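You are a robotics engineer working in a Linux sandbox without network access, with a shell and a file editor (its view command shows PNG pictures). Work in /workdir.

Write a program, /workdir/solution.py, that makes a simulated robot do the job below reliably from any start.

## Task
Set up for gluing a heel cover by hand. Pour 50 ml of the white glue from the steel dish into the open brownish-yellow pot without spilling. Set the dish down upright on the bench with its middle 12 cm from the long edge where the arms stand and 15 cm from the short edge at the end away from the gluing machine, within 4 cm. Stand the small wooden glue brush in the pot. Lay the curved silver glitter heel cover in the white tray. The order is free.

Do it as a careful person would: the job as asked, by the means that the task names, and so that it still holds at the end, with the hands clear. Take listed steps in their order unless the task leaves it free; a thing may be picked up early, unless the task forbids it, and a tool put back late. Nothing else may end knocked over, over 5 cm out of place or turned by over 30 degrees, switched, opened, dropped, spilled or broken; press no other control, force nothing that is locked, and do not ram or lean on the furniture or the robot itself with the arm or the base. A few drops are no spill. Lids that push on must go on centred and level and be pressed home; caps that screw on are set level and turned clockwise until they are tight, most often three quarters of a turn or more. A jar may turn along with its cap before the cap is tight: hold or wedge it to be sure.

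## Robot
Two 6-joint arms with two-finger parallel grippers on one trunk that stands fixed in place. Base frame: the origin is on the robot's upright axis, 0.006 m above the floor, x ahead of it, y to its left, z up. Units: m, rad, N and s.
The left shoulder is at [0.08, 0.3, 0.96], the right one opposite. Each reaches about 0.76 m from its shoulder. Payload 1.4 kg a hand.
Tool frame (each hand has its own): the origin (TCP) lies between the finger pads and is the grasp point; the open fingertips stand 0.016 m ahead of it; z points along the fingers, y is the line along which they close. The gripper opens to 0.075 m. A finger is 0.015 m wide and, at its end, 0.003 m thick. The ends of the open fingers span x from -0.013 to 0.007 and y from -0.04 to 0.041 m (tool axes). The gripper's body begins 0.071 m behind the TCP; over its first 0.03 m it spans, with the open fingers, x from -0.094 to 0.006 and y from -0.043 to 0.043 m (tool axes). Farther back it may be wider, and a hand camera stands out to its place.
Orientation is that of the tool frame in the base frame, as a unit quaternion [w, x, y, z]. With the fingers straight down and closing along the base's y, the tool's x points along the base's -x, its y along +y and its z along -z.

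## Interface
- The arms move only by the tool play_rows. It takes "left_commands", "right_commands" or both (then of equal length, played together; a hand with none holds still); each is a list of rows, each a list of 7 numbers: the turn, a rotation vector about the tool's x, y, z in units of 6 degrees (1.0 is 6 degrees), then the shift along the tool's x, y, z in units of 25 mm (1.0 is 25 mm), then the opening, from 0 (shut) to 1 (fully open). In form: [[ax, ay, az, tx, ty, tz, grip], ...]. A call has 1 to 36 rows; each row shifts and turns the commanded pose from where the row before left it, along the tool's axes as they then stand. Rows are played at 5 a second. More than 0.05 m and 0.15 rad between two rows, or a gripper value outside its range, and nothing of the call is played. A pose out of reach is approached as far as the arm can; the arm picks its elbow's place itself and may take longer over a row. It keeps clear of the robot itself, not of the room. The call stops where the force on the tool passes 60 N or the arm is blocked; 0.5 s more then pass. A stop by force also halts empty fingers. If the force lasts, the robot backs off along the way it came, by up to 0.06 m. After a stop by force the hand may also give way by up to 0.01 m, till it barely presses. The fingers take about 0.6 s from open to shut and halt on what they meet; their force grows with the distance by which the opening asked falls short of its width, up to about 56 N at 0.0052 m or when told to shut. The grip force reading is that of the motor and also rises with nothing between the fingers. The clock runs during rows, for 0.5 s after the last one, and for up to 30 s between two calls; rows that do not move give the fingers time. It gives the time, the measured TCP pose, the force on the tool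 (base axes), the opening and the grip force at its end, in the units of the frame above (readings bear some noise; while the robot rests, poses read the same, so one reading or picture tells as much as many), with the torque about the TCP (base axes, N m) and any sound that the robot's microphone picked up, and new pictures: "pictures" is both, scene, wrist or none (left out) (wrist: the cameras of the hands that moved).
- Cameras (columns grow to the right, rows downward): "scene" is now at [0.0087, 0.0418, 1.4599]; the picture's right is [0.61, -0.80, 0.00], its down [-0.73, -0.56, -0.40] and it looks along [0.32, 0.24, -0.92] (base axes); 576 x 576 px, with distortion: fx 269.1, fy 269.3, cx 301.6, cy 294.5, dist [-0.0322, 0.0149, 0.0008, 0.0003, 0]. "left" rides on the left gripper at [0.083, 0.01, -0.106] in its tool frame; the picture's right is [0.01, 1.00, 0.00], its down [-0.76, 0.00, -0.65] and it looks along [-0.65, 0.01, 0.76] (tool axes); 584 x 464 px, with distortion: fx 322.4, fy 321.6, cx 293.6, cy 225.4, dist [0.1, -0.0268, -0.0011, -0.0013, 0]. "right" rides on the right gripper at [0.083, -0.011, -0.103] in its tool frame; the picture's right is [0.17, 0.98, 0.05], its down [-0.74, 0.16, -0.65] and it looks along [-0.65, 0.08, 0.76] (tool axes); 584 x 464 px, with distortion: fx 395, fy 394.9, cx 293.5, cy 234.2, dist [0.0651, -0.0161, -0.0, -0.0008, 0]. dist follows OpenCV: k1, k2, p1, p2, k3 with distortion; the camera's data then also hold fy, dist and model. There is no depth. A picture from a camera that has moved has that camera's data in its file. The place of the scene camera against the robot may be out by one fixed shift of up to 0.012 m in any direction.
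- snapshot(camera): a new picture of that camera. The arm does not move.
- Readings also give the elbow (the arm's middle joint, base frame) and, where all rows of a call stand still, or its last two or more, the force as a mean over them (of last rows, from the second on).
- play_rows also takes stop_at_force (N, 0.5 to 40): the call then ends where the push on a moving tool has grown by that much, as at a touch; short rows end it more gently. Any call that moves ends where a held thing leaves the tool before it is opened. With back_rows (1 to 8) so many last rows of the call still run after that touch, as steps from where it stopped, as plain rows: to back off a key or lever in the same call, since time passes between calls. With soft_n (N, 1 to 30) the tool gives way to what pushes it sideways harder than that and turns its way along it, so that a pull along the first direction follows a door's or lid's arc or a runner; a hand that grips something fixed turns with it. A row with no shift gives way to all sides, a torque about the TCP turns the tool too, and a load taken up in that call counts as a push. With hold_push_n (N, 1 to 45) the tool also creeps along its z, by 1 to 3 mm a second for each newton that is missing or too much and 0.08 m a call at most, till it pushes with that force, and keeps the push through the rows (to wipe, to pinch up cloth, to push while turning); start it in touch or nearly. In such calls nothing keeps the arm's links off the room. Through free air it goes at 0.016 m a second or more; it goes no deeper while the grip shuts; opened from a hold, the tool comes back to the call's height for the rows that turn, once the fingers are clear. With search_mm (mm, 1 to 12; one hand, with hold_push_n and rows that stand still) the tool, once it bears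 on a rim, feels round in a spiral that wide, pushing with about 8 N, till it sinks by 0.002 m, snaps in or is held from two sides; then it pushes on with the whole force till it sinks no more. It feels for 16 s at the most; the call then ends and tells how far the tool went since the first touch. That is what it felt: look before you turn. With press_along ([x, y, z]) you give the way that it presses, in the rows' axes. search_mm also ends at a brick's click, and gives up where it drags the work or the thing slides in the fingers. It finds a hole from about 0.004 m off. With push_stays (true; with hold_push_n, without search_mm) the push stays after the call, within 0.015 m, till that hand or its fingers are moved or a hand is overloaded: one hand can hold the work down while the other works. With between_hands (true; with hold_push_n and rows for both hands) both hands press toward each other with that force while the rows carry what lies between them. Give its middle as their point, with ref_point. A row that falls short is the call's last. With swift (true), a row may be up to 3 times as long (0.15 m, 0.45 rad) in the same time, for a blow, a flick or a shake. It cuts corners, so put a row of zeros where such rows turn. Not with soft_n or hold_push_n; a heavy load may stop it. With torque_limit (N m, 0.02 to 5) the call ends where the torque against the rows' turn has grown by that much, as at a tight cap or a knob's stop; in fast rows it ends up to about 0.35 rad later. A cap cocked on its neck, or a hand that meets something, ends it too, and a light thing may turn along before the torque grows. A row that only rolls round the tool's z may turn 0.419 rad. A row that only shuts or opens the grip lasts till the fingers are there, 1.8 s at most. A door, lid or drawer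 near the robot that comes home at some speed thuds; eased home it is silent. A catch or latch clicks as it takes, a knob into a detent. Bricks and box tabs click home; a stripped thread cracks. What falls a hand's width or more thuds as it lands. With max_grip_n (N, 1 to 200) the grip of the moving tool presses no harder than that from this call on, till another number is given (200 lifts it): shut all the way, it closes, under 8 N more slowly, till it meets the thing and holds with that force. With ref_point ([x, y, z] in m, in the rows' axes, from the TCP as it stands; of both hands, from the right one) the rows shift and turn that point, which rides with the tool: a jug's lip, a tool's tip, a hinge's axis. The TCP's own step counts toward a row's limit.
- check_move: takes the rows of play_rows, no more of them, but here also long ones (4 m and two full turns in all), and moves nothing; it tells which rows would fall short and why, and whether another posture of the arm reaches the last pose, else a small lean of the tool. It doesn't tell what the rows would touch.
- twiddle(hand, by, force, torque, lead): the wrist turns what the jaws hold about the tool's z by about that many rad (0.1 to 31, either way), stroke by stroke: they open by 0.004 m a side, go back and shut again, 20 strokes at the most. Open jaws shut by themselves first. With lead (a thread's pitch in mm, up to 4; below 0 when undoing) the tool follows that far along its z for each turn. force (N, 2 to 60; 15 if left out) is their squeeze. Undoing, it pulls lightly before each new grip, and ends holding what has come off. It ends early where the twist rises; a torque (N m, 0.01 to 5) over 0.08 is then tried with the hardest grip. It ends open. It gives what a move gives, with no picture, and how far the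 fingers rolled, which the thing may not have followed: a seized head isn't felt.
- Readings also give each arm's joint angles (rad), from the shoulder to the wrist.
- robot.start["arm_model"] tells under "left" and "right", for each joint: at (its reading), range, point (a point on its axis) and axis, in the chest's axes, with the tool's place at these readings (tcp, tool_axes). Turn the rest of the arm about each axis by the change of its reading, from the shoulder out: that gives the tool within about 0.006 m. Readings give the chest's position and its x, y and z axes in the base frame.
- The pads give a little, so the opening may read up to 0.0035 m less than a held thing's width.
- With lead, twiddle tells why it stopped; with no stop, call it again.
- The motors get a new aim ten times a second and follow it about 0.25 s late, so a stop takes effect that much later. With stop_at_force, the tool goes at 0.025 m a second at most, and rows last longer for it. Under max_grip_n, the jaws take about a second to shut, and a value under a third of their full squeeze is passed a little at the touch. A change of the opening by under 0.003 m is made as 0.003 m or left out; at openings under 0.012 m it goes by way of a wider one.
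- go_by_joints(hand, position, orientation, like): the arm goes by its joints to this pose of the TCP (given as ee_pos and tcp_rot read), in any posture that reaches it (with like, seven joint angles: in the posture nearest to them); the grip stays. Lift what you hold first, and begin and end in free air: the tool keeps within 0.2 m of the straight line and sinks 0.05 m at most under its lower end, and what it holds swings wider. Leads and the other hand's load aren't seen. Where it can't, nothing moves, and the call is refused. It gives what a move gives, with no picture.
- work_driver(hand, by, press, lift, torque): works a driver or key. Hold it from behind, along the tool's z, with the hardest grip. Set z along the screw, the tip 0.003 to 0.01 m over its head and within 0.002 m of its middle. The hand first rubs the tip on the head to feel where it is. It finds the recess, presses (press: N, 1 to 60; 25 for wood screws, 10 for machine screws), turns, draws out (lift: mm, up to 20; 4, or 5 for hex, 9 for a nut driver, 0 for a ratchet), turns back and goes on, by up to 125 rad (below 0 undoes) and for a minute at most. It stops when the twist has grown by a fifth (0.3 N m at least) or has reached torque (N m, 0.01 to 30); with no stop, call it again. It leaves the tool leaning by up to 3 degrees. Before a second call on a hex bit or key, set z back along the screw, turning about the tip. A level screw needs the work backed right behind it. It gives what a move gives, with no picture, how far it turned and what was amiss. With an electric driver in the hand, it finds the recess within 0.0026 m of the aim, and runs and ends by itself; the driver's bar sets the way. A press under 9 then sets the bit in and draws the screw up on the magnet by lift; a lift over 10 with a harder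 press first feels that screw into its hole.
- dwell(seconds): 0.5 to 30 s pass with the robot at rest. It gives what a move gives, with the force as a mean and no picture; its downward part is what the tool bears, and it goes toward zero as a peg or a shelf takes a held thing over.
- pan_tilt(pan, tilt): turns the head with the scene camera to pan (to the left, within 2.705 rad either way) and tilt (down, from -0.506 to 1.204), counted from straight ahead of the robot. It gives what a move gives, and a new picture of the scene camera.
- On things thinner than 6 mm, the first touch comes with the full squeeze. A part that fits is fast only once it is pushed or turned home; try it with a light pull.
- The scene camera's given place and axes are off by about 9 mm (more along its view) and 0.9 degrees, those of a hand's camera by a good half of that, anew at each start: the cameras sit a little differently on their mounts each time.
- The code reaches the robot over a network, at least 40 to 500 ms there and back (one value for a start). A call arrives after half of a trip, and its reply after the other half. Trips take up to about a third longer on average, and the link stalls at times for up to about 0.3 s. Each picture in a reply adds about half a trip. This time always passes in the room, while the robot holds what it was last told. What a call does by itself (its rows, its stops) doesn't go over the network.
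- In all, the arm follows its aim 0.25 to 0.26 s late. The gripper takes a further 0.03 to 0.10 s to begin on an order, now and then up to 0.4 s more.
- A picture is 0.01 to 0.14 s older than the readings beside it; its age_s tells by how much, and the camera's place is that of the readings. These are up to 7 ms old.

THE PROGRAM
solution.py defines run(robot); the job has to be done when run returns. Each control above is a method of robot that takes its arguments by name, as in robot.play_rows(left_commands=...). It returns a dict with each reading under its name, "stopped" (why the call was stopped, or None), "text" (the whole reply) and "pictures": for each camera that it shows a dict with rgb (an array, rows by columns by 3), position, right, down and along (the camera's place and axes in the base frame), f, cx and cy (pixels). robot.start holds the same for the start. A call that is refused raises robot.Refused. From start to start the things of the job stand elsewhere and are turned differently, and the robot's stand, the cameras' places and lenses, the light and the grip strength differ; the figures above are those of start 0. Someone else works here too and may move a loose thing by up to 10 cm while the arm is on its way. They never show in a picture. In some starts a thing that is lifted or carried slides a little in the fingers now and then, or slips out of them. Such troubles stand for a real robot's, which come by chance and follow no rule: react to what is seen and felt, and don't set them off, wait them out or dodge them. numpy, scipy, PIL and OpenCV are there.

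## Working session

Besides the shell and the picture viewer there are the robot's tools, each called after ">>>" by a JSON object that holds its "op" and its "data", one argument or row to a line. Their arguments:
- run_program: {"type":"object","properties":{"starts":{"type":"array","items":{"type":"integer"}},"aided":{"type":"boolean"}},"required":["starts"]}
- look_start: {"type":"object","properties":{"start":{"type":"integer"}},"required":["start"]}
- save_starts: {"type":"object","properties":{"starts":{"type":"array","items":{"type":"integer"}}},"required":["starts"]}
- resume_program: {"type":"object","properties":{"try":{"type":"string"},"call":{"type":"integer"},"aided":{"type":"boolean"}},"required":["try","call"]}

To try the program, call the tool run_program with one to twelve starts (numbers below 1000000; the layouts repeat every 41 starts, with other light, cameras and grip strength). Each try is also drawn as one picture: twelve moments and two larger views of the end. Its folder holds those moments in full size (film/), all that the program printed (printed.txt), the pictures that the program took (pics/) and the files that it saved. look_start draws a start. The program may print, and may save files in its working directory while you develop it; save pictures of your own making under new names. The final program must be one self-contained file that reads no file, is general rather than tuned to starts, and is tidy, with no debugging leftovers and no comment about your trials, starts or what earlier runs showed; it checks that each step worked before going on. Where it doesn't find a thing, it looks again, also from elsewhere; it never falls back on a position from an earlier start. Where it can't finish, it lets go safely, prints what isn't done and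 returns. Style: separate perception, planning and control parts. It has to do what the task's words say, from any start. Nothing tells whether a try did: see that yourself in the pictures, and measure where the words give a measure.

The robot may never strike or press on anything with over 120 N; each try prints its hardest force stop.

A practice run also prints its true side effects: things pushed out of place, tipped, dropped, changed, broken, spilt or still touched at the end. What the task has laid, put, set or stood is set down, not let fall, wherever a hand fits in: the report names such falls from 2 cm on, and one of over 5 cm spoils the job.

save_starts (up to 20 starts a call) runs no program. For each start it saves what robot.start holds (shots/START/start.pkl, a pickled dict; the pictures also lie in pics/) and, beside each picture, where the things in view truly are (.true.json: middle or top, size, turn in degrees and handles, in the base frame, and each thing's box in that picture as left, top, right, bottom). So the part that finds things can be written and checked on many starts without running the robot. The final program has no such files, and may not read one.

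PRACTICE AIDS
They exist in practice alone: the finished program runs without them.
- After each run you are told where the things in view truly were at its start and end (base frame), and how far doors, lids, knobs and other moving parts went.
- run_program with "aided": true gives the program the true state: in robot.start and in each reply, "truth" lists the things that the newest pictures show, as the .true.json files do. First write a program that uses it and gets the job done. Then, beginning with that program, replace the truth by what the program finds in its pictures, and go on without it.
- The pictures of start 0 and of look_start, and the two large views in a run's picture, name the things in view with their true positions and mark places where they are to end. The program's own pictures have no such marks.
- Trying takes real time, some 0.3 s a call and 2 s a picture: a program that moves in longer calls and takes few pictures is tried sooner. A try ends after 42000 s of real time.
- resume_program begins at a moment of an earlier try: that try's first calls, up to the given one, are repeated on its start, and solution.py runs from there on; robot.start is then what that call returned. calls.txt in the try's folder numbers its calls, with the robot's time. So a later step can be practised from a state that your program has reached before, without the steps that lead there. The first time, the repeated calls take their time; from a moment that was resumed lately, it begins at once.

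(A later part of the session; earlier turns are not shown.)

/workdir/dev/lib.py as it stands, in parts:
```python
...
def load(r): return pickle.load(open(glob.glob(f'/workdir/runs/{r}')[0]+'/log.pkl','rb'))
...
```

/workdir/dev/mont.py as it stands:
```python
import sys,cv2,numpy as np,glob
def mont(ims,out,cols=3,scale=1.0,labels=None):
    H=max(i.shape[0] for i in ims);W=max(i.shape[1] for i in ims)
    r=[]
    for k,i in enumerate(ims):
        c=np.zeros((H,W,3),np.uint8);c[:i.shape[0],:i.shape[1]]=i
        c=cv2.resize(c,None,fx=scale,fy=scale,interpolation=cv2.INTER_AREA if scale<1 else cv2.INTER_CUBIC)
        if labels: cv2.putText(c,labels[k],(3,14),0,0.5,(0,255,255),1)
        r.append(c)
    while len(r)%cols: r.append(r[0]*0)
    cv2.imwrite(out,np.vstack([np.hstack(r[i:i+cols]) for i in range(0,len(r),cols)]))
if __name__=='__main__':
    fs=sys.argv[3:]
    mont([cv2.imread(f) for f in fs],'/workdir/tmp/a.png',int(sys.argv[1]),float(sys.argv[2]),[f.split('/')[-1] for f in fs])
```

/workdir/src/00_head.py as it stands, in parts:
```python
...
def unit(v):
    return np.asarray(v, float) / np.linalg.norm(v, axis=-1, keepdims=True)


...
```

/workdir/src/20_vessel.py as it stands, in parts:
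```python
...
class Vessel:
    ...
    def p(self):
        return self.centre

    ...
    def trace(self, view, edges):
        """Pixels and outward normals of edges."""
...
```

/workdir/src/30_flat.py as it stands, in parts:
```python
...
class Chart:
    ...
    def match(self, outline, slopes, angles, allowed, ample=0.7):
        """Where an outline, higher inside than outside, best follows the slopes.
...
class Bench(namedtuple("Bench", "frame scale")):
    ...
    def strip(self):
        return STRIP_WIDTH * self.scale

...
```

```bash
cd /workdir; cat src/20_vessel.py; cat dev/lib.py
```

```text
# ---- the dish and the pot ---------------------------------------------------
RIM, MOUTH, SIDE, GLUE = range(4)      # kinds of edge; the mouth is the rim's inner one


class Vessel:
    """An open, tapered, round vessel: the middle of its rim, its axis and its glue level."""

    def __init__(self, shape, scale, centre, axis=UP, level=None):
        self.shape, self.scale = shape, scale
        self.centre, self.axis = np.array(centre, float), unit(axis)
        self.level = level          # the glue's depth under the rim's middle, at scale 1
        self.plumb = UP             # square to the glue's surface, in the vessel's frame

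    @property
    def p(self):
        return self.centre

    @property
    def foot(self):
        return self.centre - self.axis * self.height

    @property
    def radius(self):
        return self.shape.top * self.scale

    @property
    def height(self):
        return self.shape.height * self.scale

    @property
    def flare(self):
        return (self.shape.top - self.shape.foot) / self.shape.height

    @property
    def frame(self):
        return Pose(self.centre, turn_onto(UP, self.axis))

    def but(self, **changes):
        other = copy.copy(self)
        other.__dict__.update(changes)
        return other

    def shifted(self, by):
        return self.but(centre=self.centre + by)

    def carried(self, pose):
        return self.but(centre=pose.to_world(self.centre), axis=pose.R @ self.axis)

    def rescaled(self, scale, eye):
        """The vessel of another size that looks the same from the eye."""
        return self.but(scale=scale, centre=eye + (self.centre - eye) * scale / self.scale)

    def wall(self, angle, depth, inset=0.0):
        """Points on the wall, by their angle round the axis and depth under the rim."""
        angle, depth = np.broadcast_arrays(angle, depth)
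        radius = self.shape.top - inset - self.flare * depth
        local = np.stack([radius * np.cos(angle), radius * np.sin(angle), -depth], -1)
        return self.frame.to_world(local * self.scale)

    def hull(self, margin=0.0, count=16):
        angle = np.linspace(0, 2 * np.pi, count, endpoint=False)
        depth = np.array([-margin, self.shape.height / 2, self.shape.height + margin])
        return self.wall(angle[:, None], depth, -margin).reshape(-1, 3)

    def _under(self, surface):
        """ml under a surface, given as its height over the rim along one diameter."""
        inner = self.shape.top - self.shape.wall
        x, y = np.meshgrid(*[np.linspace(-inner, inner, 121)] * 2)
        floor = np.maximum(-self.shape.depth, (np.hypot(x, y) - inner) / self.flare)
        return np.maximum(surface(x / inner) - floor, 0).mean() * (2 * inner * 121 / 120) ** 2 \
            * self.scale ** 3 * 1e6

    def content(self):
        """ml of glue in it."""
        return self._under(lambda x: -self.level)

    def capacity(self, tilt, head=0.0):
        """ml that stay in it at a tilt, if the glue stands `head` over the lip."""
        inner = self.shape.top - self.shape.wall
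        return self._under(lambda x: (x - 1) * inner * math.tan(tilt) + head / math.cos(tilt))

    def run_level(self):
        """The tilted vessel with its glue lying level, or as much of it as stays."""
        tilt, inner = angle_between(self.axis, UP), self.shape.top - self.shape.wall
        ml = min(self.content(), self.capacity(tilt, GLUE_HEAD))
        level = brentq(lambda depth: self._under(lambda x: x * inner * math.tan(tilt) - depth) - ml, 0, 1, xtol=1e-4)
        return self.but(level=level, plumb=UP @ self.frame.R)

    def shore_depth(self, angle):
        """How far under the rim the glue meets the wall."""
        rise = self.plumb[0] * np.cos(angle) + self.plumb[1] * np.sin(angle)
        return ((self.level or 0.0) * self.plumb[2] + (self.shape.top - self.shape.wall) * rise) \
            / np.maximum(self.plumb[2] + self.flare * rise, 0.01)

    def edges(self, eye):
        """The edges seen from the eye: rows of kind, angle, depth and the way that the edge runs."""
        eye = self.frame.to_local(eye) / self.scale
        top, height = self.shape.top, self.shape.height
        angle = np.linspace(0, 2 * np.pi, 120, endpoint=False)
        out = np.c_[np.cos(angle), np.sin(angle)]
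        facing = out @ eye[:2] - top - self.flare * eye[2]      # > 0 where the outside shows
        rows = [(RIM, a, 0, 0.01, 0) for a in (angle[facing < 0] if self.shape is POT else angle)]
        if self.shape is POT:
            rows += [(MOUTH, a, 0, 0.01, 0) for a in angle]
        if self.shape is POT and facing.max() > 0:
            rows += [(SIDE, a, height, 0.01, 0) for a in angle[facing > 0]]
            spread = math.acos((top + self.flare * eye[2]) / np.linalg.norm(eye[:2]))
            rows += [(SIDE, bearing(eye) + s * spread, d, 0, -s * 0.0004)
                     for s in (-1, 1) for d in np.linspace(0.05, 0.95, 18) * height]
        if self.level is not None and eye[2] > 0:
            depth = self.shore_depth(angle)[:, None]
            shore = out * (top - self.shape.wall - self.flare * depth)
            through = shore + (eye[:2] - shore) * depth / (eye[2] + depth)
            clear = (np.linalg.norm(through, axis=1) < top - 0.004) & (depth[:, 0] < self.shape.depth)
            rows += [(GLUE, a, 0, 0.01, 0) for a in angle[clear]]
        return np.array(rows)

    def trace(self, view, edges):
        """Pixels and outward normals of edges."""
        kind, angle, depth, by_angle, by_depth = edges.T
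        angle, depth = np.r_[angle, angle + by_angle], np.r_[depth, depth + by_depth]
        depth = np.where(np.tile(kind == GLUE, 2), self.shore_depth(angle), depth)
        inset = np.tile(np.isin(kind, (MOUTH, GLUE)), 2) * self.shape.wall
        here, ahead = np.split(view.project(self.wall(angle, depth, inset)), 2)
        along = unit(ahead - here)
        return here, np.c_[-along[:, 1], along[:, 0]]


class VesselFinder:
    """Fits a vessel's outline to the edges in a view."""

    def __init__(self, view):
        self.view = view
        self.tone = tones(blur(view.rgb, 0.6))
        self.colour = blur(view.rgb, 0.6) / 255

    def contrast(self, vessel, kind, pixels, normals, step):
        """How much the picture looks like each edge there, from 0 to 1."""
        inner = sample(self.colour, pixels - normals * step)
        outer = sample(self.colour, pixels + normals * step)
        change = inner - outer
        if vessel.shape is POT:
            rim = (change[..., 0] * 0.7 - change[..., 2]) * 2.5
        else:
            rim = np.linalg.norm(change, axis=-1) * 0.5 + abs(change[..., 0] - change[..., 2])
        mouth = np.maximum(-change[..., 0], change[..., 2])       # before shade, or before glue
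        value = np.maximum(np.select([kind == GLUE, kind == MOUTH], [change.mean(-1), mouth], rim), 0)
        return value / (value + 0.05) * self.view.shows(pixels)

    def search(self, guess, reach, sizes=7):
        """Slide and size the outline in the picture to where it fits best."""
        view, eye = self.view, self.view.pose.p
        distance = np.linalg.norm(guess.centre - eye)
        edges = guess.edges(eye)[::3]
        pixels, normals = guess.trace(view, edges)
        middle = view.project(guess.centre)
        span = reach / distance * view.lens[0, 0]
        step = max(1.5, span / 22)
        shifts = np.array(list(itertools.product(np.arange(-span, span + step, step), repeat=2)))
        best = (-1, None, None)
        for size in (np.arange(sizes) - sizes // 2) / 3 * min(0.09, reach / distance) + 1:
            moved = middle + (pixels - middle) * size + shifts[:, None]
            score = self.contrast(guess, edges[:, 0], moved, normals, step + 0.5).mean(1)
            score *= 0.5 + self.filled(guess, middle, size, shifts)
            if score.max() > best[0]:
                best = (score.max(), shifts[score.argmax()], size)
        return guess.but(centre=eye + view.rays(middle + best[1])[0] * distance / best[2])

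    def filled(self, guess, middle, size, shifts):
        """The share of the outline's inside that has the vessel's colour."""
        inside = guess.wall(np.linspace(0, 2 * np.pi, 12, endpoint=False), 0.0, guess.shape.top * 0.45)
        pixels = middle + (self.view.project(inside) - middle) * size + shifts[:, None]
        tone = sample(self.tone, pixels) - np.median(self.tone[self.view.hidden == 0], axis=0)
        if guess.shape is POT:
            return (tone[..., 2] < -0.4).mean(1)
        return ((tone[..., 0] > -0.1) & (tone[..., 2] > -0.15)).mean(1)

    def support(self, vessel):
        """The share of a vessel's unhidden edges that show about where they should."""
        vessel = self.search(vessel, 0.005, sizes=1)
        edges = vessel.edges(self.view.pose.p)
        pixels, normals = vessel.trace(self.view, edges)
        clear = self.contrast(vessel, edges[:, 0], pixels, normals, 2.0) > 0.5
        return (clear.sum() + 5) / (self.view.shows(pixels).sum() + 5)

    def find(self, guess, reach=0.03):
        """The vessel near a guess, or None."""
        if not self.view.shows(self.view.project(guess.hull())).any():
            return None
        vessel = self.search(guess, reach)
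        if reach > 0.012:
            vessel = self.search(vessel, 0.008)
        size = vessel.radius / np.linalg.norm(vessel.centre - self.view.pose.p) * self.view.lens[0, 0]
        for width in np.minimum((6, 5, 4, 3, 2, 2), max(size * 0.1, 2)):
            edges = vessel.edges(self.view.pose.p)
            pixels, normals = vessel.trace(self.view, edges)
            shown = self.view.shows(pixels)
            offsets = np.arange(-width, width + 0.01, 0.125)
            strength = self.contrast(vessel, edges[:, 0], pixels + offsets[:, None, None] * normals,
                                     normals, 1.2)
            peak = (strength * (1 - 0.15 * (offsets[:, None] / 6) ** 2)).argmax(0)
            good = shown & (strength.max(0) > 0.2) & (abs(offsets[peak]) < width - 0.2)
            if good.sum() < 30:
                return None
            seen = pixels + offsets[peak, None] * normals
            vessel, miss = self.settle(vessel, guess, edges[good], seen[good], normals[good])
        vessel.support = (miss < 1.0).sum() / max(shown.sum(), 0.6 * len(edges))
        vessel.shore = (miss < 1.0)[edges[good, 0] == GLUE].sum() / 120
        return vessel if vessel.support > 0.5 else None

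    def settle(self, vessel, guess, edges, seen, normals):
        """The least-squares fit of a vessel to edge pixels, and how far it misses each."""
        axes = vessel.frame.R[:, :2]

        def changed(x):
            level = None if vessel.level is None else vessel.level + x[5] * 1e-3
            return vessel.but(centre=vessel.centre + x[:3] * 1e-3,
                              axis=unit(vessel.axis + axes @ x[3:5] * 0.01), level=level)

        def misses(x):
            return ((changed(x).trace(self.view, edges)[0] - seen) * normals).sum(1)

        def residuals(x):
            miss = misses(x)
            return np.r_[miss / (1 + (miss / 0.7) ** 2) ** 0.375,
                         (changed(x).axis - guess.axis) / radians(6), x[5] * 0.02]

        x = least_squares(residuals, np.zeros(6), method="lm", max_nfev=100, xtol=1e-3).x
        return changed(x), abs(misses(x))

    def opening(self, vessel):
        """The tones seen through a vessel's opening, on a grid over its rim."""
        x, y = np.meshgrid(*[np.linspace(-1, 1, 48)] * 2)
        points = vessel.frame.to_world(np.stack([x, y, 0 * x], -1) * vessel.radius)
        return blur(sample(self.tone, self.view.project(points)), 1.0), np.hypot(x, y) < 0.88

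    def find_level(self, vessel):
        """The depth at which the glue's edge shows best on the wall."""
        levels = np.arange(0.3, 1.0, 0.01) * vessel.shape.depth
        scores = []
        for level in levels:
            trial = vessel.but(level=level)
            edges = trial.edges(self.view.pose.p)
            edges = edges[edges[:, 0] == GLUE]
            if len(edges) < 8:
                scores.append(0)
                continue
            pixels, normals = trial.trace(self.view, edges)
            scores.append(self.contrast(trial, edges[:, 0], pixels, normals, 1.5).sum() / (len(edges) + 20))
        return levels[np.argmax(scores)]

    def find_filled(self, guess, reach=0.03):
        """As `find`, for a vessel whose glue level is not known."""
        found = []
        for level in {guess.level, None}:
            vessel = self.find(guess.but(level=level), reach)
            if vessel is not None:
                found.append(self.find(vessel.but(level=self.find_level(vessel)), 0.003))
        found = [v for v in found if v is not None and v.shore > 0.12]
        return max(found, key=lambda v: v.support, default=None)

    def find_again(self, known):
        """An upright vessel near its known place; its level is read anew if the view is steep enough."""
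        sight = unit(self.view.pose.p - known.p)
        if sight[2] > 0.6:
            return self.find(known) if known.level is None else self.find_filled(known)
        # In a flat view the outline depends much on the camera's height and roll.
        found = self.find_best(known.shifted(UP * rise).but(axis=turn(sight * FLAT * roll) @ UP)
                               for rise in (0, -0.014, 0.014) for roll in (0, -0.07, 0.07))
        return found and found.but(level=known.level)

    def find_best(self, guesses, reach=0.03):
        """As `find`, from several guesses."""
        found = []
        for guess in guesses:
            vessel = self.find(guess, reach)
            if vessel and np.linalg.norm(vessel.p - guess.p) < 1.5 * reach:
                found.append(vessel)
                if vessel.support > 0.85:
                    break
        return max(found, key=lambda v: v.support, default=None)

    def find_afar(self, guess, reach):
        """As `find`, if the vessel's distance is in doubt too."""
        sight = unit(guess.p - self.view.pose.p)
        return self.find_best((guess.shifted(sight * reach * share) for share in (0, -0.4, 0.4)), reach)

    def find_held(self, dish, pinch, across):
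        """A dish whose wall is pinched at a point, as it has slid and turned about it."""
        sight = self.view.pose.p - dish.p
        along = unit(np.cross(dish.axis, across))
        axes = np.c_[np.cross(along, across), along, across]
        edges = np.array([(MOUTH, angle, 0, 0.01, 0) for angle in np.arange(60) * math.pi / 30])
        # Seen edge on, the far side of the rim would only count the near side again.
        near = (dish.wall(edges[:, 1], 0.0) - dish.p) @ sight > dish.radius ** 2
        weight = np.where(near, 1.0, np.clip(unit(sight) @ dish.axis * 5 - 0.4, 0, 1))

        def moved(x):
            spin = turn(axes[:, 1:] @ x[3:] * 0.02)
            return dish.but(centre=pinch + spin @ (dish.p - pinch) + axes @ x[:3] * 1e-3, axis=spin @ dish.axis)

        def misfit(x, step):
            contrast = self.contrast(dish, np.full(60, RIM), *moved(x).trace(self.view, edges), step)
            return np.square(x) @ [5e-5, 2e-4, 8e-4, 1e-3, 5e-4] - (weight * contrast).mean()

        def refined(x):
            for step in (5, 2):
                x = minimize(misfit, x, (step,), method="Nelder-Mead",
                             options=dict(initial_simplex=x + np.eye(6, 5) * step / 2, xatol=0.2, fatol=0.003)).x
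            return x

        inward = np.sign((pinch - dish.p) @ across)
        trials = [np.array([slide, -swing, 0.4 * swing * inward, 0, pivot])
                  for slide, swing, pivot in itertools.product(range(-6, 25, 2), (0, 5, 10), range(-8, 9, 2))]
        trials = [np.zeros(5)] + sorted(trials, key=lambda x: misfit(x, 6))[:4]
        best = min(map(refined, trials), key=lambda x: misfit(x, 2))
        return moved(best) if misfit(best, 3) < misfit(np.zeros(5), 3) - 0.05 else dish


import glob,pickle,json,sys,time
import numpy as np
np.set_printoptions(precision=4, suppress=True, linewidth=170)
for f in sorted(glob.glob('/workdir/src/[0-9]*.py')): exec(compile(open(f).read(),f,'exec'))
from mont import mont
def toolpose(o,h):
    l=o.get('last',o); q=l[h+'_tcp_rot']
    return Pose(np.array(l[h+'_ee_pos']),Rotation.from_quat([*q[1:],q[0]]).as_matrix())
def truth(s): return {t['name']:t for t in json.load(open(f'/workdir/shots/{s%41}/pics/000_scene.true.json'))['things']}
def load(r): return pickle.load(open(glob.glob(f'/workdir/runs/{r}')[0]+'/log.pkl','rb'))
def draw(view,vs,up=None,k=2,crop=None):
    im=cv2.resize(view.rgb[...,::-1],None,fx=k,fy=k,interpolation=cv2.INTER_CUBIC); P=[]
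    for v in vs:
        if v is None: continue
        e=v.edges(view.pose.p); px,n=v.trace(view,e); P.append(px)
        for p,kk in zip(px[::2],e[::2,0]): cv2.circle(im,tuple(((p+.5)*k-.5).round().astype(int)),1,[(0,255,0),(255,255,0),(255,0,0),(255,0,255),(0,0,255)][int(kk)],-1)
    if crop and P:
        P=np.vstack(P); c=(P.min(0)+P.max(0))/2*k; w=int(np.ptp(P,axis=0).max()*k*1.2); im=cv2.resize(cv2.getRectSubPix(im,(w,w),tuple(map(float,c.round()))),(crop,crop),interpolation=cv2.INTER_AREA)
    elif crop: im=cv2.resize(im,(crop,crop),interpolation=cv2.INTER_AREA)
    return im
def true_bench(s):
    b=truth(s)['bench back strip']; u=-heading(radians(b['yaw']))
    return Bench(Pose(np.array(b['top'])+u*b['size'][0]*(.5+.05/1.32)-np.cross(UP,u)*(b['size'][1]/2+.017),np.c_[u,np.cross(UP,u),UP]),b['size'][0]/1.32)
def poly(im,view,P,col,k=2):
    cv2.polylines(im,[((view.project(P)+.5)*k-.5).round().astype(np.int32)],False,col,1)
def outl(im,view,pat,pose,s,col=(0,255,0),k=2): poly(im,view,pose.to_world(np.c_[np.array(pat.outline)*s,np.zeros(len(pat.outline))]),col,k)
def true_places(s,T=None):
    T=T or truth(s); b=true_bench(s); P={}
    for sh,nm in ((DISH,'steel glue dish'),(POT,'yellow glue pot')): P[sh]=Vessel(sh,b.scale,np.r_[T[nm]['centre'][:2],b.z+sh.height*b.scale],level=.022 if sh is DISH else None)
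    for pat,nm in ((BRUSH,'glue brush'),(TRAY,'white work tray')): P[pat]=Pose(np.r_[T[nm]['centre'][:2],b.z+pat.height*b.scale],turn_z(radians(T[nm]['yaw'])))
    c=T['long glitter heel cover']; oc=np.array(c['own_corners']); P[COVER]=Pose(np.r_[c['centre'][:2],b.z+.001],turn_z(bearing(oc[2]-oc[1])))
    return b,P
def ves(d):
    v=Vessel(DISH if d['shape']=='dish' else POT,d['scale'],d['centre'],d['axis'],d['level']); return v
def logview(o):
    c,p=next(iter(o['pictures'].items())); v=View(p); v.pose=Pose(*o['pose']); v.hidden=np.unpackbits(o['hidden']).reshape(v.hidden.shape)*np.uint8(255); v.cam=c
    if c=='left': v.hide_balls(o['balls'])
    return v
def mm(v): return (np.asarray(v)*1000).round(1)
import os; exec(os.environ.get('SET',''))
def rebuild(L,i):
    from t_park import Fake
    o=L[i][1]; w=Workplace(Fake(L[0][1])); w.link.readings.update(o['last']); w.bench=Bench(Pose(*o['bench'][0]),o['bench'][1])
    N={t.name:t for t in THINGS}; w.places={N[k]:ves(p) if isinstance(p,dict) else Pose(*p) for k,p in o['places'].items()}
    for a in (w.hand,w.other):
        T=Pose(*o['tools'][a.side]); r=a.read_pose; a.model.offset=T.p-r.p; a.aim=r; a.grip=a.opening
        sw=bearing(r.to_world(a.model.kinematics.wrist)-a.model.kinematics.base); a.model.droop=turn_z(-sw)@turn_vector(r.R@T.R.T)
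    return w
```

```bash
cd /workdir; cat dev/trace.py dev/shim.py dev/mkres.py dev/tr.sh dev/v_seq.py dev/mont.py; ls runs/039_start8442; cat runs/039_start8442/printed.txt; wc -l runs/039_start8442/calls.txt; cut -c1-150 runs/039_start8442/calls.txt | head -5
```

```text
# ---- dev trace ----
def mm(v): return (np.asarray(v) * 1000).round(1)
TRUE = {'dish': 'steel glue dish', 'pot': 'yellow glue pot', 'heel cover': 'long glitter heel cover', 'brush': 'glue brush', 'tray': 'white work tray'}
G = {}
OUT = __import__('io').StringIO()
def say(*a):
    for f in [OUT] + [None] * (a[0] in ('RECOVER', 'poured', 'dumped', 'scale')): print(f"[{len(G['r'].log)-1:3d} {G['r'].last['clock']:6.1f}]", *a, file=f)
def hook(cls, name, after=None, before=None):
    f = getattr(cls, name) if isinstance(cls, type) else globals()[name]
    def g(*a, **k):
        if before: before(*a, **k)
        t = time.process_time()
        try: o = f(*a, **k)
        except Trouble as e:
            if not getattr(e, 'said', 0): e.said = 1; say('!!', name, type(e).__name__, e)
            raise
        G['dt'] = time.process_time() - t
        if after:
            try: after(o, *a, **k)
            except Exception as e: print('hook', name, repr(e))
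        return o
    if isinstance(cls, type): setattr(cls, name, g)
    else: globals()[name] = g
def vs(v): return f"sup {getattr(v,'support',0):.2f}" + (f" lev {v.level*1000:.1f} ml {v.content():.1f} shore {getattr(v,'shore',0):.2f}" if v.level else '')
def a_note(o, w, view, thing, place):
    p = w.places[thing]; t = G['r'].T.get(TRUE[thing.name]); c = p.p - UP * (p.height / 2 if isinstance(p, Vessel) else .015 if thing is TRAY else 0)
    say('note', thing.name, c.round(3), 'd', round(np.linalg.norm(view.pose.p - p.p), 2), vs(p) if isinstance(p, Vessel) else f"yaw {np.degrees(bearing(p.R[:,0])):.0f} {G.get('flat')}", 'err', t and mm(c - t['centre']), G.pop('droop', ''))
def a_flat(o, *a, **k): G['flat'] = G.get('flat', '')[-10:] + f' {o.size:.2f}/{o.score:.2f}'
def st(tag):
    def f(o, h, *a, **k): say(tag, o, h.side, 'lag', mm(h.pose.p - h.goal.p), 'z', mm(h.pose.p[2] - G['w'].bench.z), 'Fz', h.reading('ft_force')[2], 'M', round(h.pose.R[:, 0] @ h.reading('moment'), 2), 'g', mm(h.opening), h.reading('finger_force'))
    return f
def plain(x): return dict(x.__dict__, shape=x.shape.name) if isinstance(x, Vessel) else tuple(x) if x is not None else None
def a_view(v, *a, **k):
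    w = G['w']; s = G.get('step')
    G['r'].log[-1][1].update(pose=tuple(v.pose), hidden=np.packbits(v.hidden > 0), bench=w.bench and (tuple(w.bench.frame), w.bench.scale), places={t.name: plain(p) for t, p in w.places.items()},
        tools={h.side: tuple(h.pose) for h in (w.hand, w.other)}, balls=w.hand.balls, in_hand=plain(getattr(s, 'in_hand', None)), T=dict(G['r'].T))
def b_do(s): G['step'] = s; G['r'].tag = type(s).__name__; say('=====', s.words)
hook(Workplace, '__init__', before=lambda w, r: G.update(w=w)); hook(Workplace, 'note', a_note); hook(Chart, 'match', a_flat); hook(None, 'find_creased', lambda o, *a: say('creased', o and o.p))
hook(Workplace, 'calibrate', lambda o, w: say('scale', round(w.bench.scale, 4), 'true', G['r'].T and round(G['r'].T['bench back strip']['size'][0] / 1.32, 4), 'head', mm(w.head_shift), 'cam', mm(w.hand.camera_shifts).tolist(), 'goal', w.bench.goal))
hook(Workplace, 'sight', lambda o, w, arm, t: o or say('not seen', t.name))
hook(Workplace, 'watch_pot', lambda o, w: say('watch offset', mm(w.other.model.offset), 'cam', mm(w.other.camera_shifts).tolist()))
hook(Workplace, 'home_in'); hook(Workplace, 'check_pot'); hook(Arm, 'play'); hook(Arm, 'follow')
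hook(ArmModel, 'learn_upright', lambda o, m, *a: G.update(droop=np.degrees(m.droop[:2]).round(1)))
hook(VesselFinder, 'support', lambda o, *a: o < .8 and say('pot support', round(o, 2)))
hook(StandBrush, 'bring_over_pot', lambda o, s: say('over pot', mm(s.in_hand.p)))
hook(Workplace, 'land_at', lambda o, w, a, *x: say('landed', mm(a.model.offset), mm(a.camera_shifts).tolist()))
hook(PourGlue, 'take_stock', lambda o, s: s.poured and say('poured', 'stock', round(s.poured, 1)))
hook(Arm, 'look', a_view); hook(Workplace, 'head_view', a_view)
for n in ('touch_down', 'press_evenly', 'set_grip'): hook(Arm, n, st(n))
hook(DishStep, 'measure_hold', lambda o, s, *a: say('hold', mm(hold_depth(s.in_hand)), 'axis', np.degrees(s.arm.pose.R @ s.in_hand.axis)[:2].round(1), 'g', mm(s.arm.opening), 'trim', mm(s.arm.trim), 'lag', mm(s.arm.pose.p - s.arm.goal.p)))
for n in ('plan_cover', 'plan_brush', 'plan_dish'): hook(None, n, lambda o, *a, n=n: say(n, o and (round(float(o[0]), 2), round(np.degrees(angle_between(o[1].R[:, 2], -UP))), bool(getattr(o, 'stopover', 0))), f"{G['dt']:.1f}s"))
def subclasses(c): return [x for s in c.__subclasses__() for x in [s] + subclasses(s)]
for c in subclasses(Step):
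    if 'do' in c.__dict__: hook(c, 'do', before=b_do)
def a_rec(s):
    e = __import__('sys').exc_info()[1]; say('RECOVER', repr(e))
    if not isinstance(e, Trouble): traceback.print_exc(file=__import__('sys').stdout)
hook(Step, 'recover', before=a_rec)
hook(None, 'cover_share', lambda o, *a: say('cover share', round(o, 2)))
hook(PourGlue, 'aim', lambda o, s, **k: say('aim off', mm(s.pot.p - s.work.places[POT].p), 'tilt', np.degrees([s.tilt, angle_between(s.arm.pose.R @ s.in_hand.axis, UP), G.pop('read', 0) or 0, s.tilt_error]).round(1), 'lag', mm(s.arm.pose.p - s.arm.goal.p), G.get('best')))
hook(None, 'read_tilt', lambda o, *a: G.update(read=o)); hook(VesselFinder, "find_afar", lambda o, *a: G.update(best=o and vs(o)))
hook(None, 'changed_share', lambda o, *a: say('changed', round(o, 3)))
hook(PourGlue, 'meter', lambda o, s, *a: say('poured', round(s.poured, 1)))
job = run
def extra(w): pass
def run(robot):
    r = G['r'] = Proxy(robot)
    try: job(r); r.tag = 'extra'; extra(G['w'])
    except Exception: traceback.print_exc(file=__import__('sys').stdout)
    finally: r.save(); open('trace.txt', 'w').write(OUT.getvalue())

# ---- dev shim ----
import pickle, time, traceback
np.set_printoptions(precision=4, suppress=True, linewidth=170)
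class Proxy:
    def __init__(s, robot):
        s._r = robot; s.start = robot.start; s.Refused = robot.Refused; s.log = [('start', dict(robot.start))]; s.T = {}; s.tag = ''
        s.last = dict(robot.start); s.note(robot.start); s.t0 = time.time(); s.extra = {}
    def note(s, o):
        for x in o.get('truth') or []: s.T[x['name']] = x
    def __getattr__(s, name):
        f = getattr(s._r, name)
        def g(**k):
            t = time.time(); o = f(**k); d = dict(o); s.note(o)
            if 'left_ee_pos' in o: s.last = {a: b for a, b in o.items() if a not in ('pictures', 'truth', 'text')}
            d.update(last=s.last, args=k, control=name, wall=(t - s.t0, time.time() - t),
                     stack='/'.join(f.name for f in traceback.extract_stack()[-7:-1]))
            for a, b in s.extra.items(): d[a] = b()
            s.log.append((s.tag, d)); return o
        return g
    def save(s): pickle.dump(s.log, open('log.pkl', 'wb')); print('wall', round(time.time() - s.t0), 'clock', s.last['clock'], 'calls', len(s.log))
# mkres.py RUN call  -> dev/state.py : embeds the state of a traced run at a look, for resume_program
from lib import *
import base64, zlib
L=load(sys.argv[1]); i=int(sys.argv[2]); s=dict(L[0][1]); s['pictures']={c:dict(p,rgb=np.zeros_like(p['rgb'])) for c,p in s['pictures'].items()}
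o={k:v for k,v in L[i][1].items() if k in ('last','bench','places','tools','in_hand')}
aim={h:toolpose(s,h) for h in ('left','right')}; grip={h:.075 for h in aim}; shift={}
for _,e in L[1:i+1]:
    if e['control']=='play_rows':
        for h in aim:
            for r in e['args'].get(h+'_commands',[]): aim[h]=aim[h]@Pose(np.array(r[3:6])*.025,turn(np.array(r[:3])*radians(6))); grip[h]=r[6]*.075
    if e['control']=='go_by_joints':
        q=e['args']['orientation']; aim[e['args']['hand']]=Pose(np.array(e['args']['position']),Rotation.from_quat([*q[1:],q[0]]).as_matrix())
    if e['control']=='snapshot' and 'pose' in e:
        h=e['args']['camera']; shift[h]=(Pose(*e['tools'][h]).inverse()@Pose(*e['pose'])).p
blob=base64.b64encode(zlib.compress(pickle.dumps((s,o,{h:tuple(a) for h,a in aim.items()},grip,shift)))).decode()
open('state.py','w').write(f'''
BLOB = "{blob}"
def restore(robot):
    import base64, zlib
    s, o, aim, grip, shift = pickle.loads(zlib.decompress(base64.b64decode(BLOB)))
    robot.start = s; robot.last = dict(o['last']); robot.log[0] = ('start', s)
    w = Workplace(robot); w.link.readings.update(o['last']); w.bench = Bench(Pose(*o['bench'][0]), o['bench'][1])
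    def ves(d): return Vessel(DISH if d['shape'] == 'dish' else POT, d['scale'], d['centre'], d['axis'], d['level'])
    N = {{t.name: t for t in THINGS}}; w.places = {{N[k]: ves(p) if isinstance(p, dict) else Pose(*p) for k, p in o['places'].items()}}
    for a in (w.hand, w.other):
        T = Pose(*o['tools'][a.side]); r = a.read_pose; a.model.offset = T.p - r.p; a.aim = Pose(*aim[a.side]); a.grip = grip[a.side]
        sw = bearing(r.to_world(a.model.kinematics.wrist) - a.model.kinematics.base); a.model.droop = turn_z(-sw) @ turn_vector(r.R @ T.R.T)
        a.trim = a.aim.p - r.p
        if a.side in shift: a.model.camera_shift = shift[a.side] - a.model.mount.p; a.camera_shifts = [a.model.camera_shift] * 5
    ih = o['in_hand']
    return w, ves(ih) if isinstance(ih, dict) else ih and Pose(*ih)
''')
print(len(blob), {h:mm(aim[h].p-toolpose(L[i][1],h).p) for h in aim})
#!/bin/bash
awk -v a=$2 -v b=$3 '{n=substr($0,2,3)+0} n>=a&&n<=b' /workdir/runs/$1/trace.txt | sed 's/err None//' | cut -c1-${4:-150}
from lib import *
L=load(sys.argv[1]); ims=[]
for i in map(int,sys.argv[2:]):
    im=next(iter(L[i][1]['pictures'].values()))['rgb'][...,::-1].copy(); cv2.putText(im,str(i),(2,14),0,.5,(0,0,255),1); ims.append(im)
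while len(ims)%2: ims.append(ims[0]*0)
cv2.imwrite('/workdir/tmp/a.png',np.vstack([np.hstack(ims[k:k+2]) for k in range(0,len(ims),2)]))
import sys,cv2,numpy as np,glob
def mont(ims,out,cols=3,scale=1.0,labels=None):
    H=max(i.shape[0] for i in ims);W=max(i.shape[1] for i in ims)
    r=[]
    for k,i in enumerate(ims):
        c=np.zeros((H,W,3),np.uint8);c[:i.shape[0],:i.shape[1]]=i
        c=cv2.resize(c,None,fx=scale,fy=scale,interpolation=cv2.INTER_AREA if scale<1 else cv2.INTER_CUBIC)
        if labels: cv2.putText(c,labels[k],(3,14),0,0.5,(0,255,255),1)
        r.append(c)
    while len(r)%cols: r.append(r[0]*0)
    cv2.imwrite(out,np.vstack([np.hstack(r[i:i+cols]) for i in range(0,len(r),cols)]))
if __name__=='__main__':
    fs=sys.argv[3:]
    mont([cv2.imread(f) for f in fs],'/workdir/tmp/a.png',int(sys.argv[1]),float(sys.argv[2]),[f.split('/')[-1] for f in fs])
calls.txt
film
film.png
pics
printed.txt
solution.py
Done: laying the heel cover in the tray.
Done: pouring 50 ml of glue into the pot without spilling.
solution.py:65: RuntimeWarning: invalid value encountered in divide
  return np.asarray(v, float) / np.linalg.norm(v, axis=-1, keepdims=True)
Not done: setting the dish down by the bench's corner: the dish is not where it was.
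Done: standing the brush in the pot.
304 runs/039_start8442/calls.txt
1 2.1 s play_rows
2 5.0 s play_rows
3 6.8 s pan_tilt
4 16.5 s play_rows
5 16.8 s snapshot
```

```bash
cd /workdir; ls runs/039_start8442/pics | grep png | tr '\n' ' '; echo; ls runs/039_start6383/pics | grep png | tr '\n' ' '; echo; grep -n snapshot runs/039_start8442/calls.txt | awk '{print $1}' | cut -d: -f2 | tr '\n' ' '; echo;  grep -E "snapshot|pan_tilt" runs/039_start6383/calls.txt | awk '{print $1}' | tr '\n' ' '
```

```text
000_left.png 000_right.png 000_scene.png 003_scene.png 006_right.png 008_right.png 011_right.png 013_right.png 019_right.png 023_right.png 034_right.png 038_right.png 071_right.png 076_right.png 096_right.png 099_right.png 102_right.png 106_left.png 113_right.png 115_right.png 136_right.png 139_right.png 144_right.png 149_left.png 154_left.png 157_left.png 159_left.png 161_left.png 163_left.png 166_left.png 171_right.png 189_right.png 191_right.png 195_right.png 201_right.png 204_right.png 209_right.png 214_right.png 219_right.png 222_right.png 227_right.png 230_right.png 234_right.png 238_right.png 241_right.png 245_right.png 248_right.png 250_right.png 257_right.png 259_right.png 262_right.png 265_right.png 271_right.png 276_right.png 280_right.png 284_right.png 288_right.png 291_right.png 294_right.png 298_right.png 301_right.png 303_right.png 307_right.png 324_right.png 327_right.png 331_right.png 347_right.png 
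000_left.png 000_right.png 000_scene.png 004_scene.png 007_right.png 009_right.png 012_right.png 014_right.png 019_right.png 025_right.png 030_right.png 038_right.png 042_right.png 073_right.png 077_right.png 079_right.png 098_right.png 100_right.png 102_right.png 105_right.png 109_left.png 111_right.png 116_right.png 119_right.png 123_right.png 143_right.png 145_right.png 151_right.png 154_left.png 159_left.png 161_left.png 164_left.png 166_left.png 168_left.png 171_left.png 175_right.png 196_right.png 199_right.png 201_right.png 203_right.png 208_right.png 231_right.png 235_right.png 238_right.png 240_right.png 244_right.png 248_right.png 250_right.png 254_right.png 257_right.png 260_right.png 263_right.png 266_right.png 268_right.png 272_right.png 275_right.png 277_right.png 281_right.png 
5 7 9 11 16 19 28 31 58 62 78 80 82 85 91 93 112 114 119 123 128 130 132 134 136 138 142 158 160 164 169 172 176 181 185 188 192 195 198 202 205 208 211 213 219 221 224 226 232 237 240 244 248 251 253 257 260 262 266 282 284 288 303 
3 5 7 9 11 15 20 24 31 34 59 62 64 79 81 83 85 88 90 94 97 100 118 120 125 128 132 134 136 138 140 142 146 165 167 169 171 175 197 200 203 205 209 212 214 218 221 223 226 229 231 234 237 239 243 
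```

```bash
cd /workdir; p=runs/039_start8442/pics; q=runs/039_start6383/pics; python dev/mont.py 4 0.6 $p/189_right.png $p/195_right.png $p/201_right.png $p/204_right.png $q/235_right.png $q/238_right.png $q/240_right.png $q/244_right.png $q/248_right.png $q/250_right.png $q/254_right.png $q/208_right.png
```

```text
(no output)
```

View /workdir/tmp/a.png

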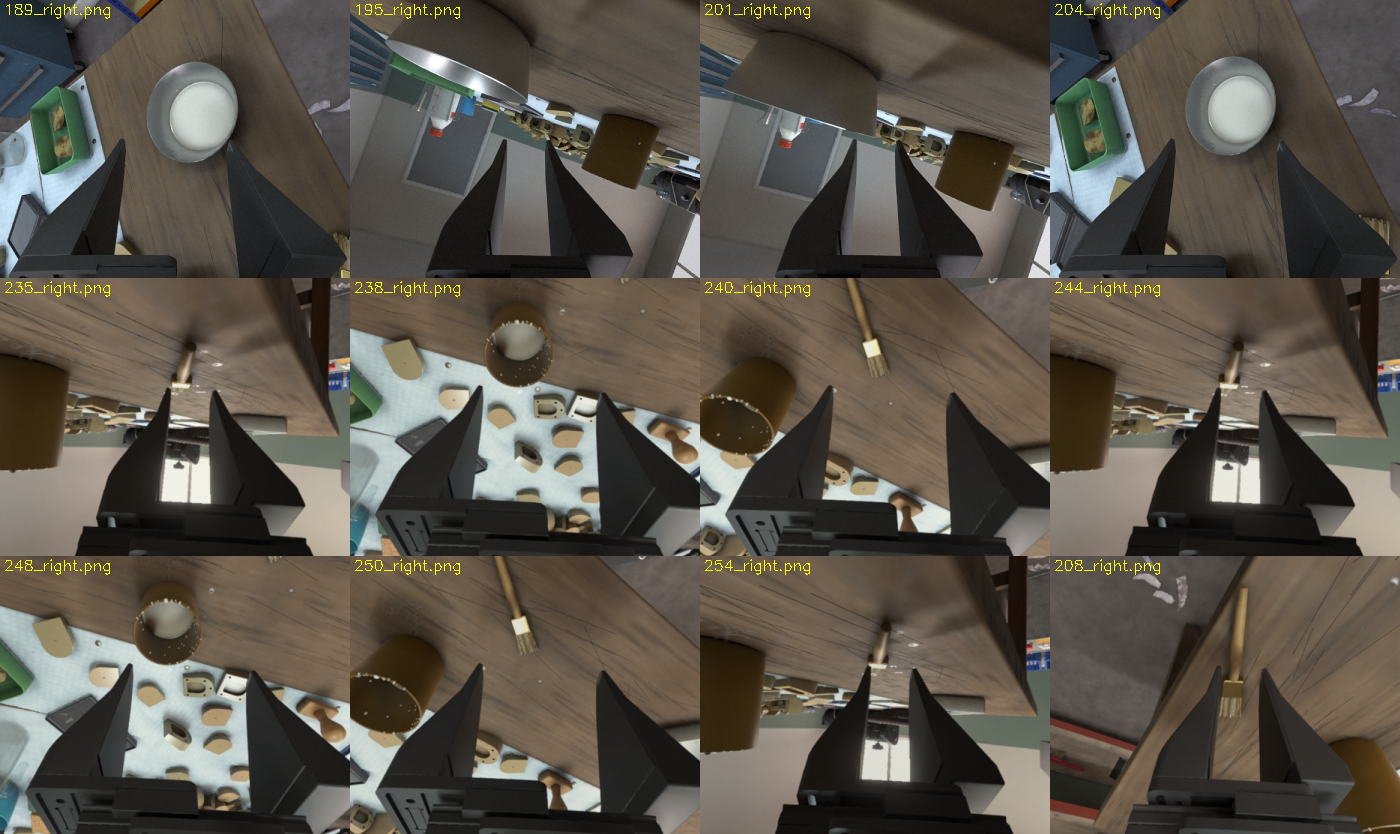

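```bash
cd /workdir/dev; cat > t_elev.py <<'E'
from lib import *
import re
rows=[]
for d in sorted(glob.glob('/workdir/runs/0[34][0-9]_*')):
    try: L=pickle.load(open(d+'/log.pkl','rb')); T=open(d+'/trace.txt').read().split('\n')
    except Exception: continue
    said={}
    for l in T:
        m=re.match(r'\[\s*(\d+) .*?\] (note|not seen) (dish|brush|heel cover|tray|pot)(.*)',l)
        if m: said[int(m[1])]=(m[2],m[3],m[4])
    for i,(t,o) in enumerate(L):
        if i and 'home_in' in o.get('stack','') and 'pose' in o and i in said:
            k,n,rest=said[i]; p=o['places'][n]; p=np.array(p['centre'] if isinstance(p,dict) else p[0]); e=o['pose'][0]-p
            rows.append((n,round(np.degrees(math.asin(unit(e)[2]))),k,d.split('/')[-1],i,re.sub(r'.*d 0\.\d+','',rest).split('err')[0][:30]))
for n in ('dish','brush','heel cover','tray'):
    r=sorted(x for x in rows if x[0]==n); print(n,len(r),'fails',[x[1:5:2] for x in r if x[2]!='note'])
    print('   ',[(x[1],x[5].strip()[-9:] if n!='dish' else x[5].strip()[4:8]) for x in r[:22]])
E
OMP_NUM_THREADS=1 python t_elev.py; cd ..; dev/tr.sh 041_start6383 10 80 | grep -v set_grip | head -40
```

```text
dish 142 fails []
    [(7, '0.99'), (7, '0.93'), (10, '0.95'), (10, '0.88'), (10, '0.87'), (11, '0.87'), (11, '0.84'), (11, '0.95'), (11, '0.86'), (11, '0.95'), (12, '0.92'), (14, '0.98'), (14, '0.98'), (15, '0.95'), (16, '0.95'), (16, '0.94'), (16, '0.92'), (16, '0.85'), (17, '0.92'), (17, '0.97'), (17, '0.87'), (17, '0.88')]
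brush 93 fails [(26, '037_start3694'), (62, '041_start6177')]
    [(15, '0.99/0.71'), (15, '0.98/0.71'), (16, '1.02/0.69'), (16, '1.03/0.68'), (17, '0.93/0.75'), (17, '0.94/0.75'), (17, '0.98/0.73'), (17, '0.99/0.71'), (17, '1.00/0.72'), (17, '0.97/0.61'), (17, '0.97/0.62'), (18, '0.95/0.67'), (18, '0.96/0.70'), (18, '1.01/0.69'), (18, '0.95/0.64'), (18, '0.93/0.63'), (18, '0.99/0.73'), (18, '1.00/0.71'), (18, '0.98/0.66'), (19, '0.97/0.70'), (19, '0.98/0.69'), (19, '0.96/0.70')]
heel cover 94 fails []
    [(44, '1.05/0.77'), (45, '1.08/0.78'), (45, '1.04/0.77'), (45, '0.98/0.86'), (45, '0.98/0.87'), (45, '0.99/0.82'), (45, '0.98/0.82'), (46, '1.05/0.76'), (46, '1.05/0.78'), (46, '1.10/0.78'), (46, '1.11/0.80'), (47, '1.00/0.82'), (47, '0.98/0.82'), (47, '0.99/0.84'), (50, '1.05/0.81'), (50, '1.02/0.81'), (50, '1.02/0.84'), (51, '1.05/0.83'), (51, '1.01/0.83'), (51, '1.05/0.82'), (51, '1.04/0.80'), (51, '0.99/0.84')]
tray 50 fails []
    [(50, '1.02/0.82'), (52, '0.97/0.77'), (52, '0.97/0.51'), (53, '0.98/0.76'), (53, '0.98/0.64'), (53, '1.01/0.70'), (53, '1.01/0.70'), (54, '1.00/0.77'), (54, '1.00/0.76'), (54, '0.99/0.73'), (55, '1.01/0.79'), (55, '1.01/0.47'), (55, '1.01/0.62'), (56, '1.06/0.50'), (57, '1.01/0.81'), (57, '1.05/0.46'), (57, '1.00/0.71'), (57, '1.04/0.80'), (58, '1.02/0.82'), (58, '1.03/0.79'), (58, '1.01/0.84'), (60, '0.98/0.73')]
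[ 11   27.1] note tray [0.335 0.249 0.718] d 0.34 yaw -123  0.97/0.65 0.97/0.65  
[ 11   27.1] cover share 0.03
[ 13   30.9] note heel cover [0.345 0.016 0.705] d 0.28 yaw -154  1.05/0.80 1.05/0.80  
[ 13   30.9] plan_cover (0.9, 0, False) 0.2s
[ 17   37.2] note heel cover [0.318 0.017 0.705] d 0.18 yaw -158  1.03/0.72 1.05/0.71  
[ 20   40.8] note heel cover [0.34  0.025 0.705] d 0.17 yaw -148  1.01/0.73 1.02/0.70  
[ 24   45.5] note heel cover [0.337 0.022 0.705] d 0.17 yaw -148  1.02/0.71 1.02/0.71  
[ 30   54.1] touch_down True right lag [1.8 1.7 8.5] z 39.7 Fz 2.4 M 0.06 g 60.0 0.1
[ 33   56.7] note heel cover [0.334 0.012 0.705] d 0.17 yaw -154  0.98/0.79 0.98/0.79  
[ 35   59.0] note heel cover [0.336 0.01  0.705] d 0.17 yaw -154  0.97/0.80 0.97/0.80  
[ 42   69.6] touch_down True right lag [1.8 2.7 7.2] z 15.5 Fz 2.6 M -0.01 g 60.0 0.0
[ 42   69.6] landed [  0.    0.  -21.2] [[0.7, -5.8, -9.3], [0.7, -5.8, -9.3], [-0.7, -5.8, -8.2], [1.4, -5.5, -10.5]]
[ 48   77.6] press_evenly None right lag [ 2.6  2.8 27.3] z 11.1 Fz 11.9 M -0.03 g 59.9 0.1
[ 60  107.2] note tray [0.334 0.234 0.718] d 0.19 yaw -124  1.04/0.80 1.04/0.80  
[ 65  113.0] note tray [0.337 0.233 0.718] d 0.2 yaw -123  1.03/0.79 1.03/0.79  
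[ 71  122.5] touch_down True right lag [0.1 1.9 6.3] z 34.6 Fz 2.1 M -0.09 g 2.4 22.8
[ 78  131.1] note tray [0.334 0.228 0.718] d 0.34 yaw -123  1.00/0.86 1.00/0.86  
[ 78  131.1] cover share 0.31
[ 78  131.1] ===== pouring 50 ml of glue into the pot without spilling
[ 80  135.0] note dish [ 0.421 -0.294  0.714] d 0.22 sup 0.91 lev 23.0 ml 80.8 shore 0.86  [-1.7 -5.2]
```

```bash
cd /workdir/dev; cat ../runs/039_start6383/pics/235_right.json | tr -d ' \n' | cut -c1-500; echo; OMP_NUM_THREADS=1 python v_seq.py 041_start6383 35 60 65 78; grep -c . ../runs/041_start6383/trace.txt; ls ../runs/041_start6383/film
```

```text
{"position":[0.2307,-0.269,0.7712],"right":[-0.8513,0.513,-0.1105],"down":[-0.0744,0.0903,0.9931],"along":[0.5194,0.8536,-0.0386],"f":386.6,"cx":282.6,"cy":231.3,"fy":386.7,"dist":[0.0693,-0.0251,-0.0001,0.0006,0],"model":"radial","age_s":0.043}

90
00_0s.png
01_25s.png
02_41s.png
03_66s.png
04_90s.png
05_117s.png
06_138s.png
07_175s.png
08_223s.png
09_277s.png
10_327s.png
11_397s.png
```

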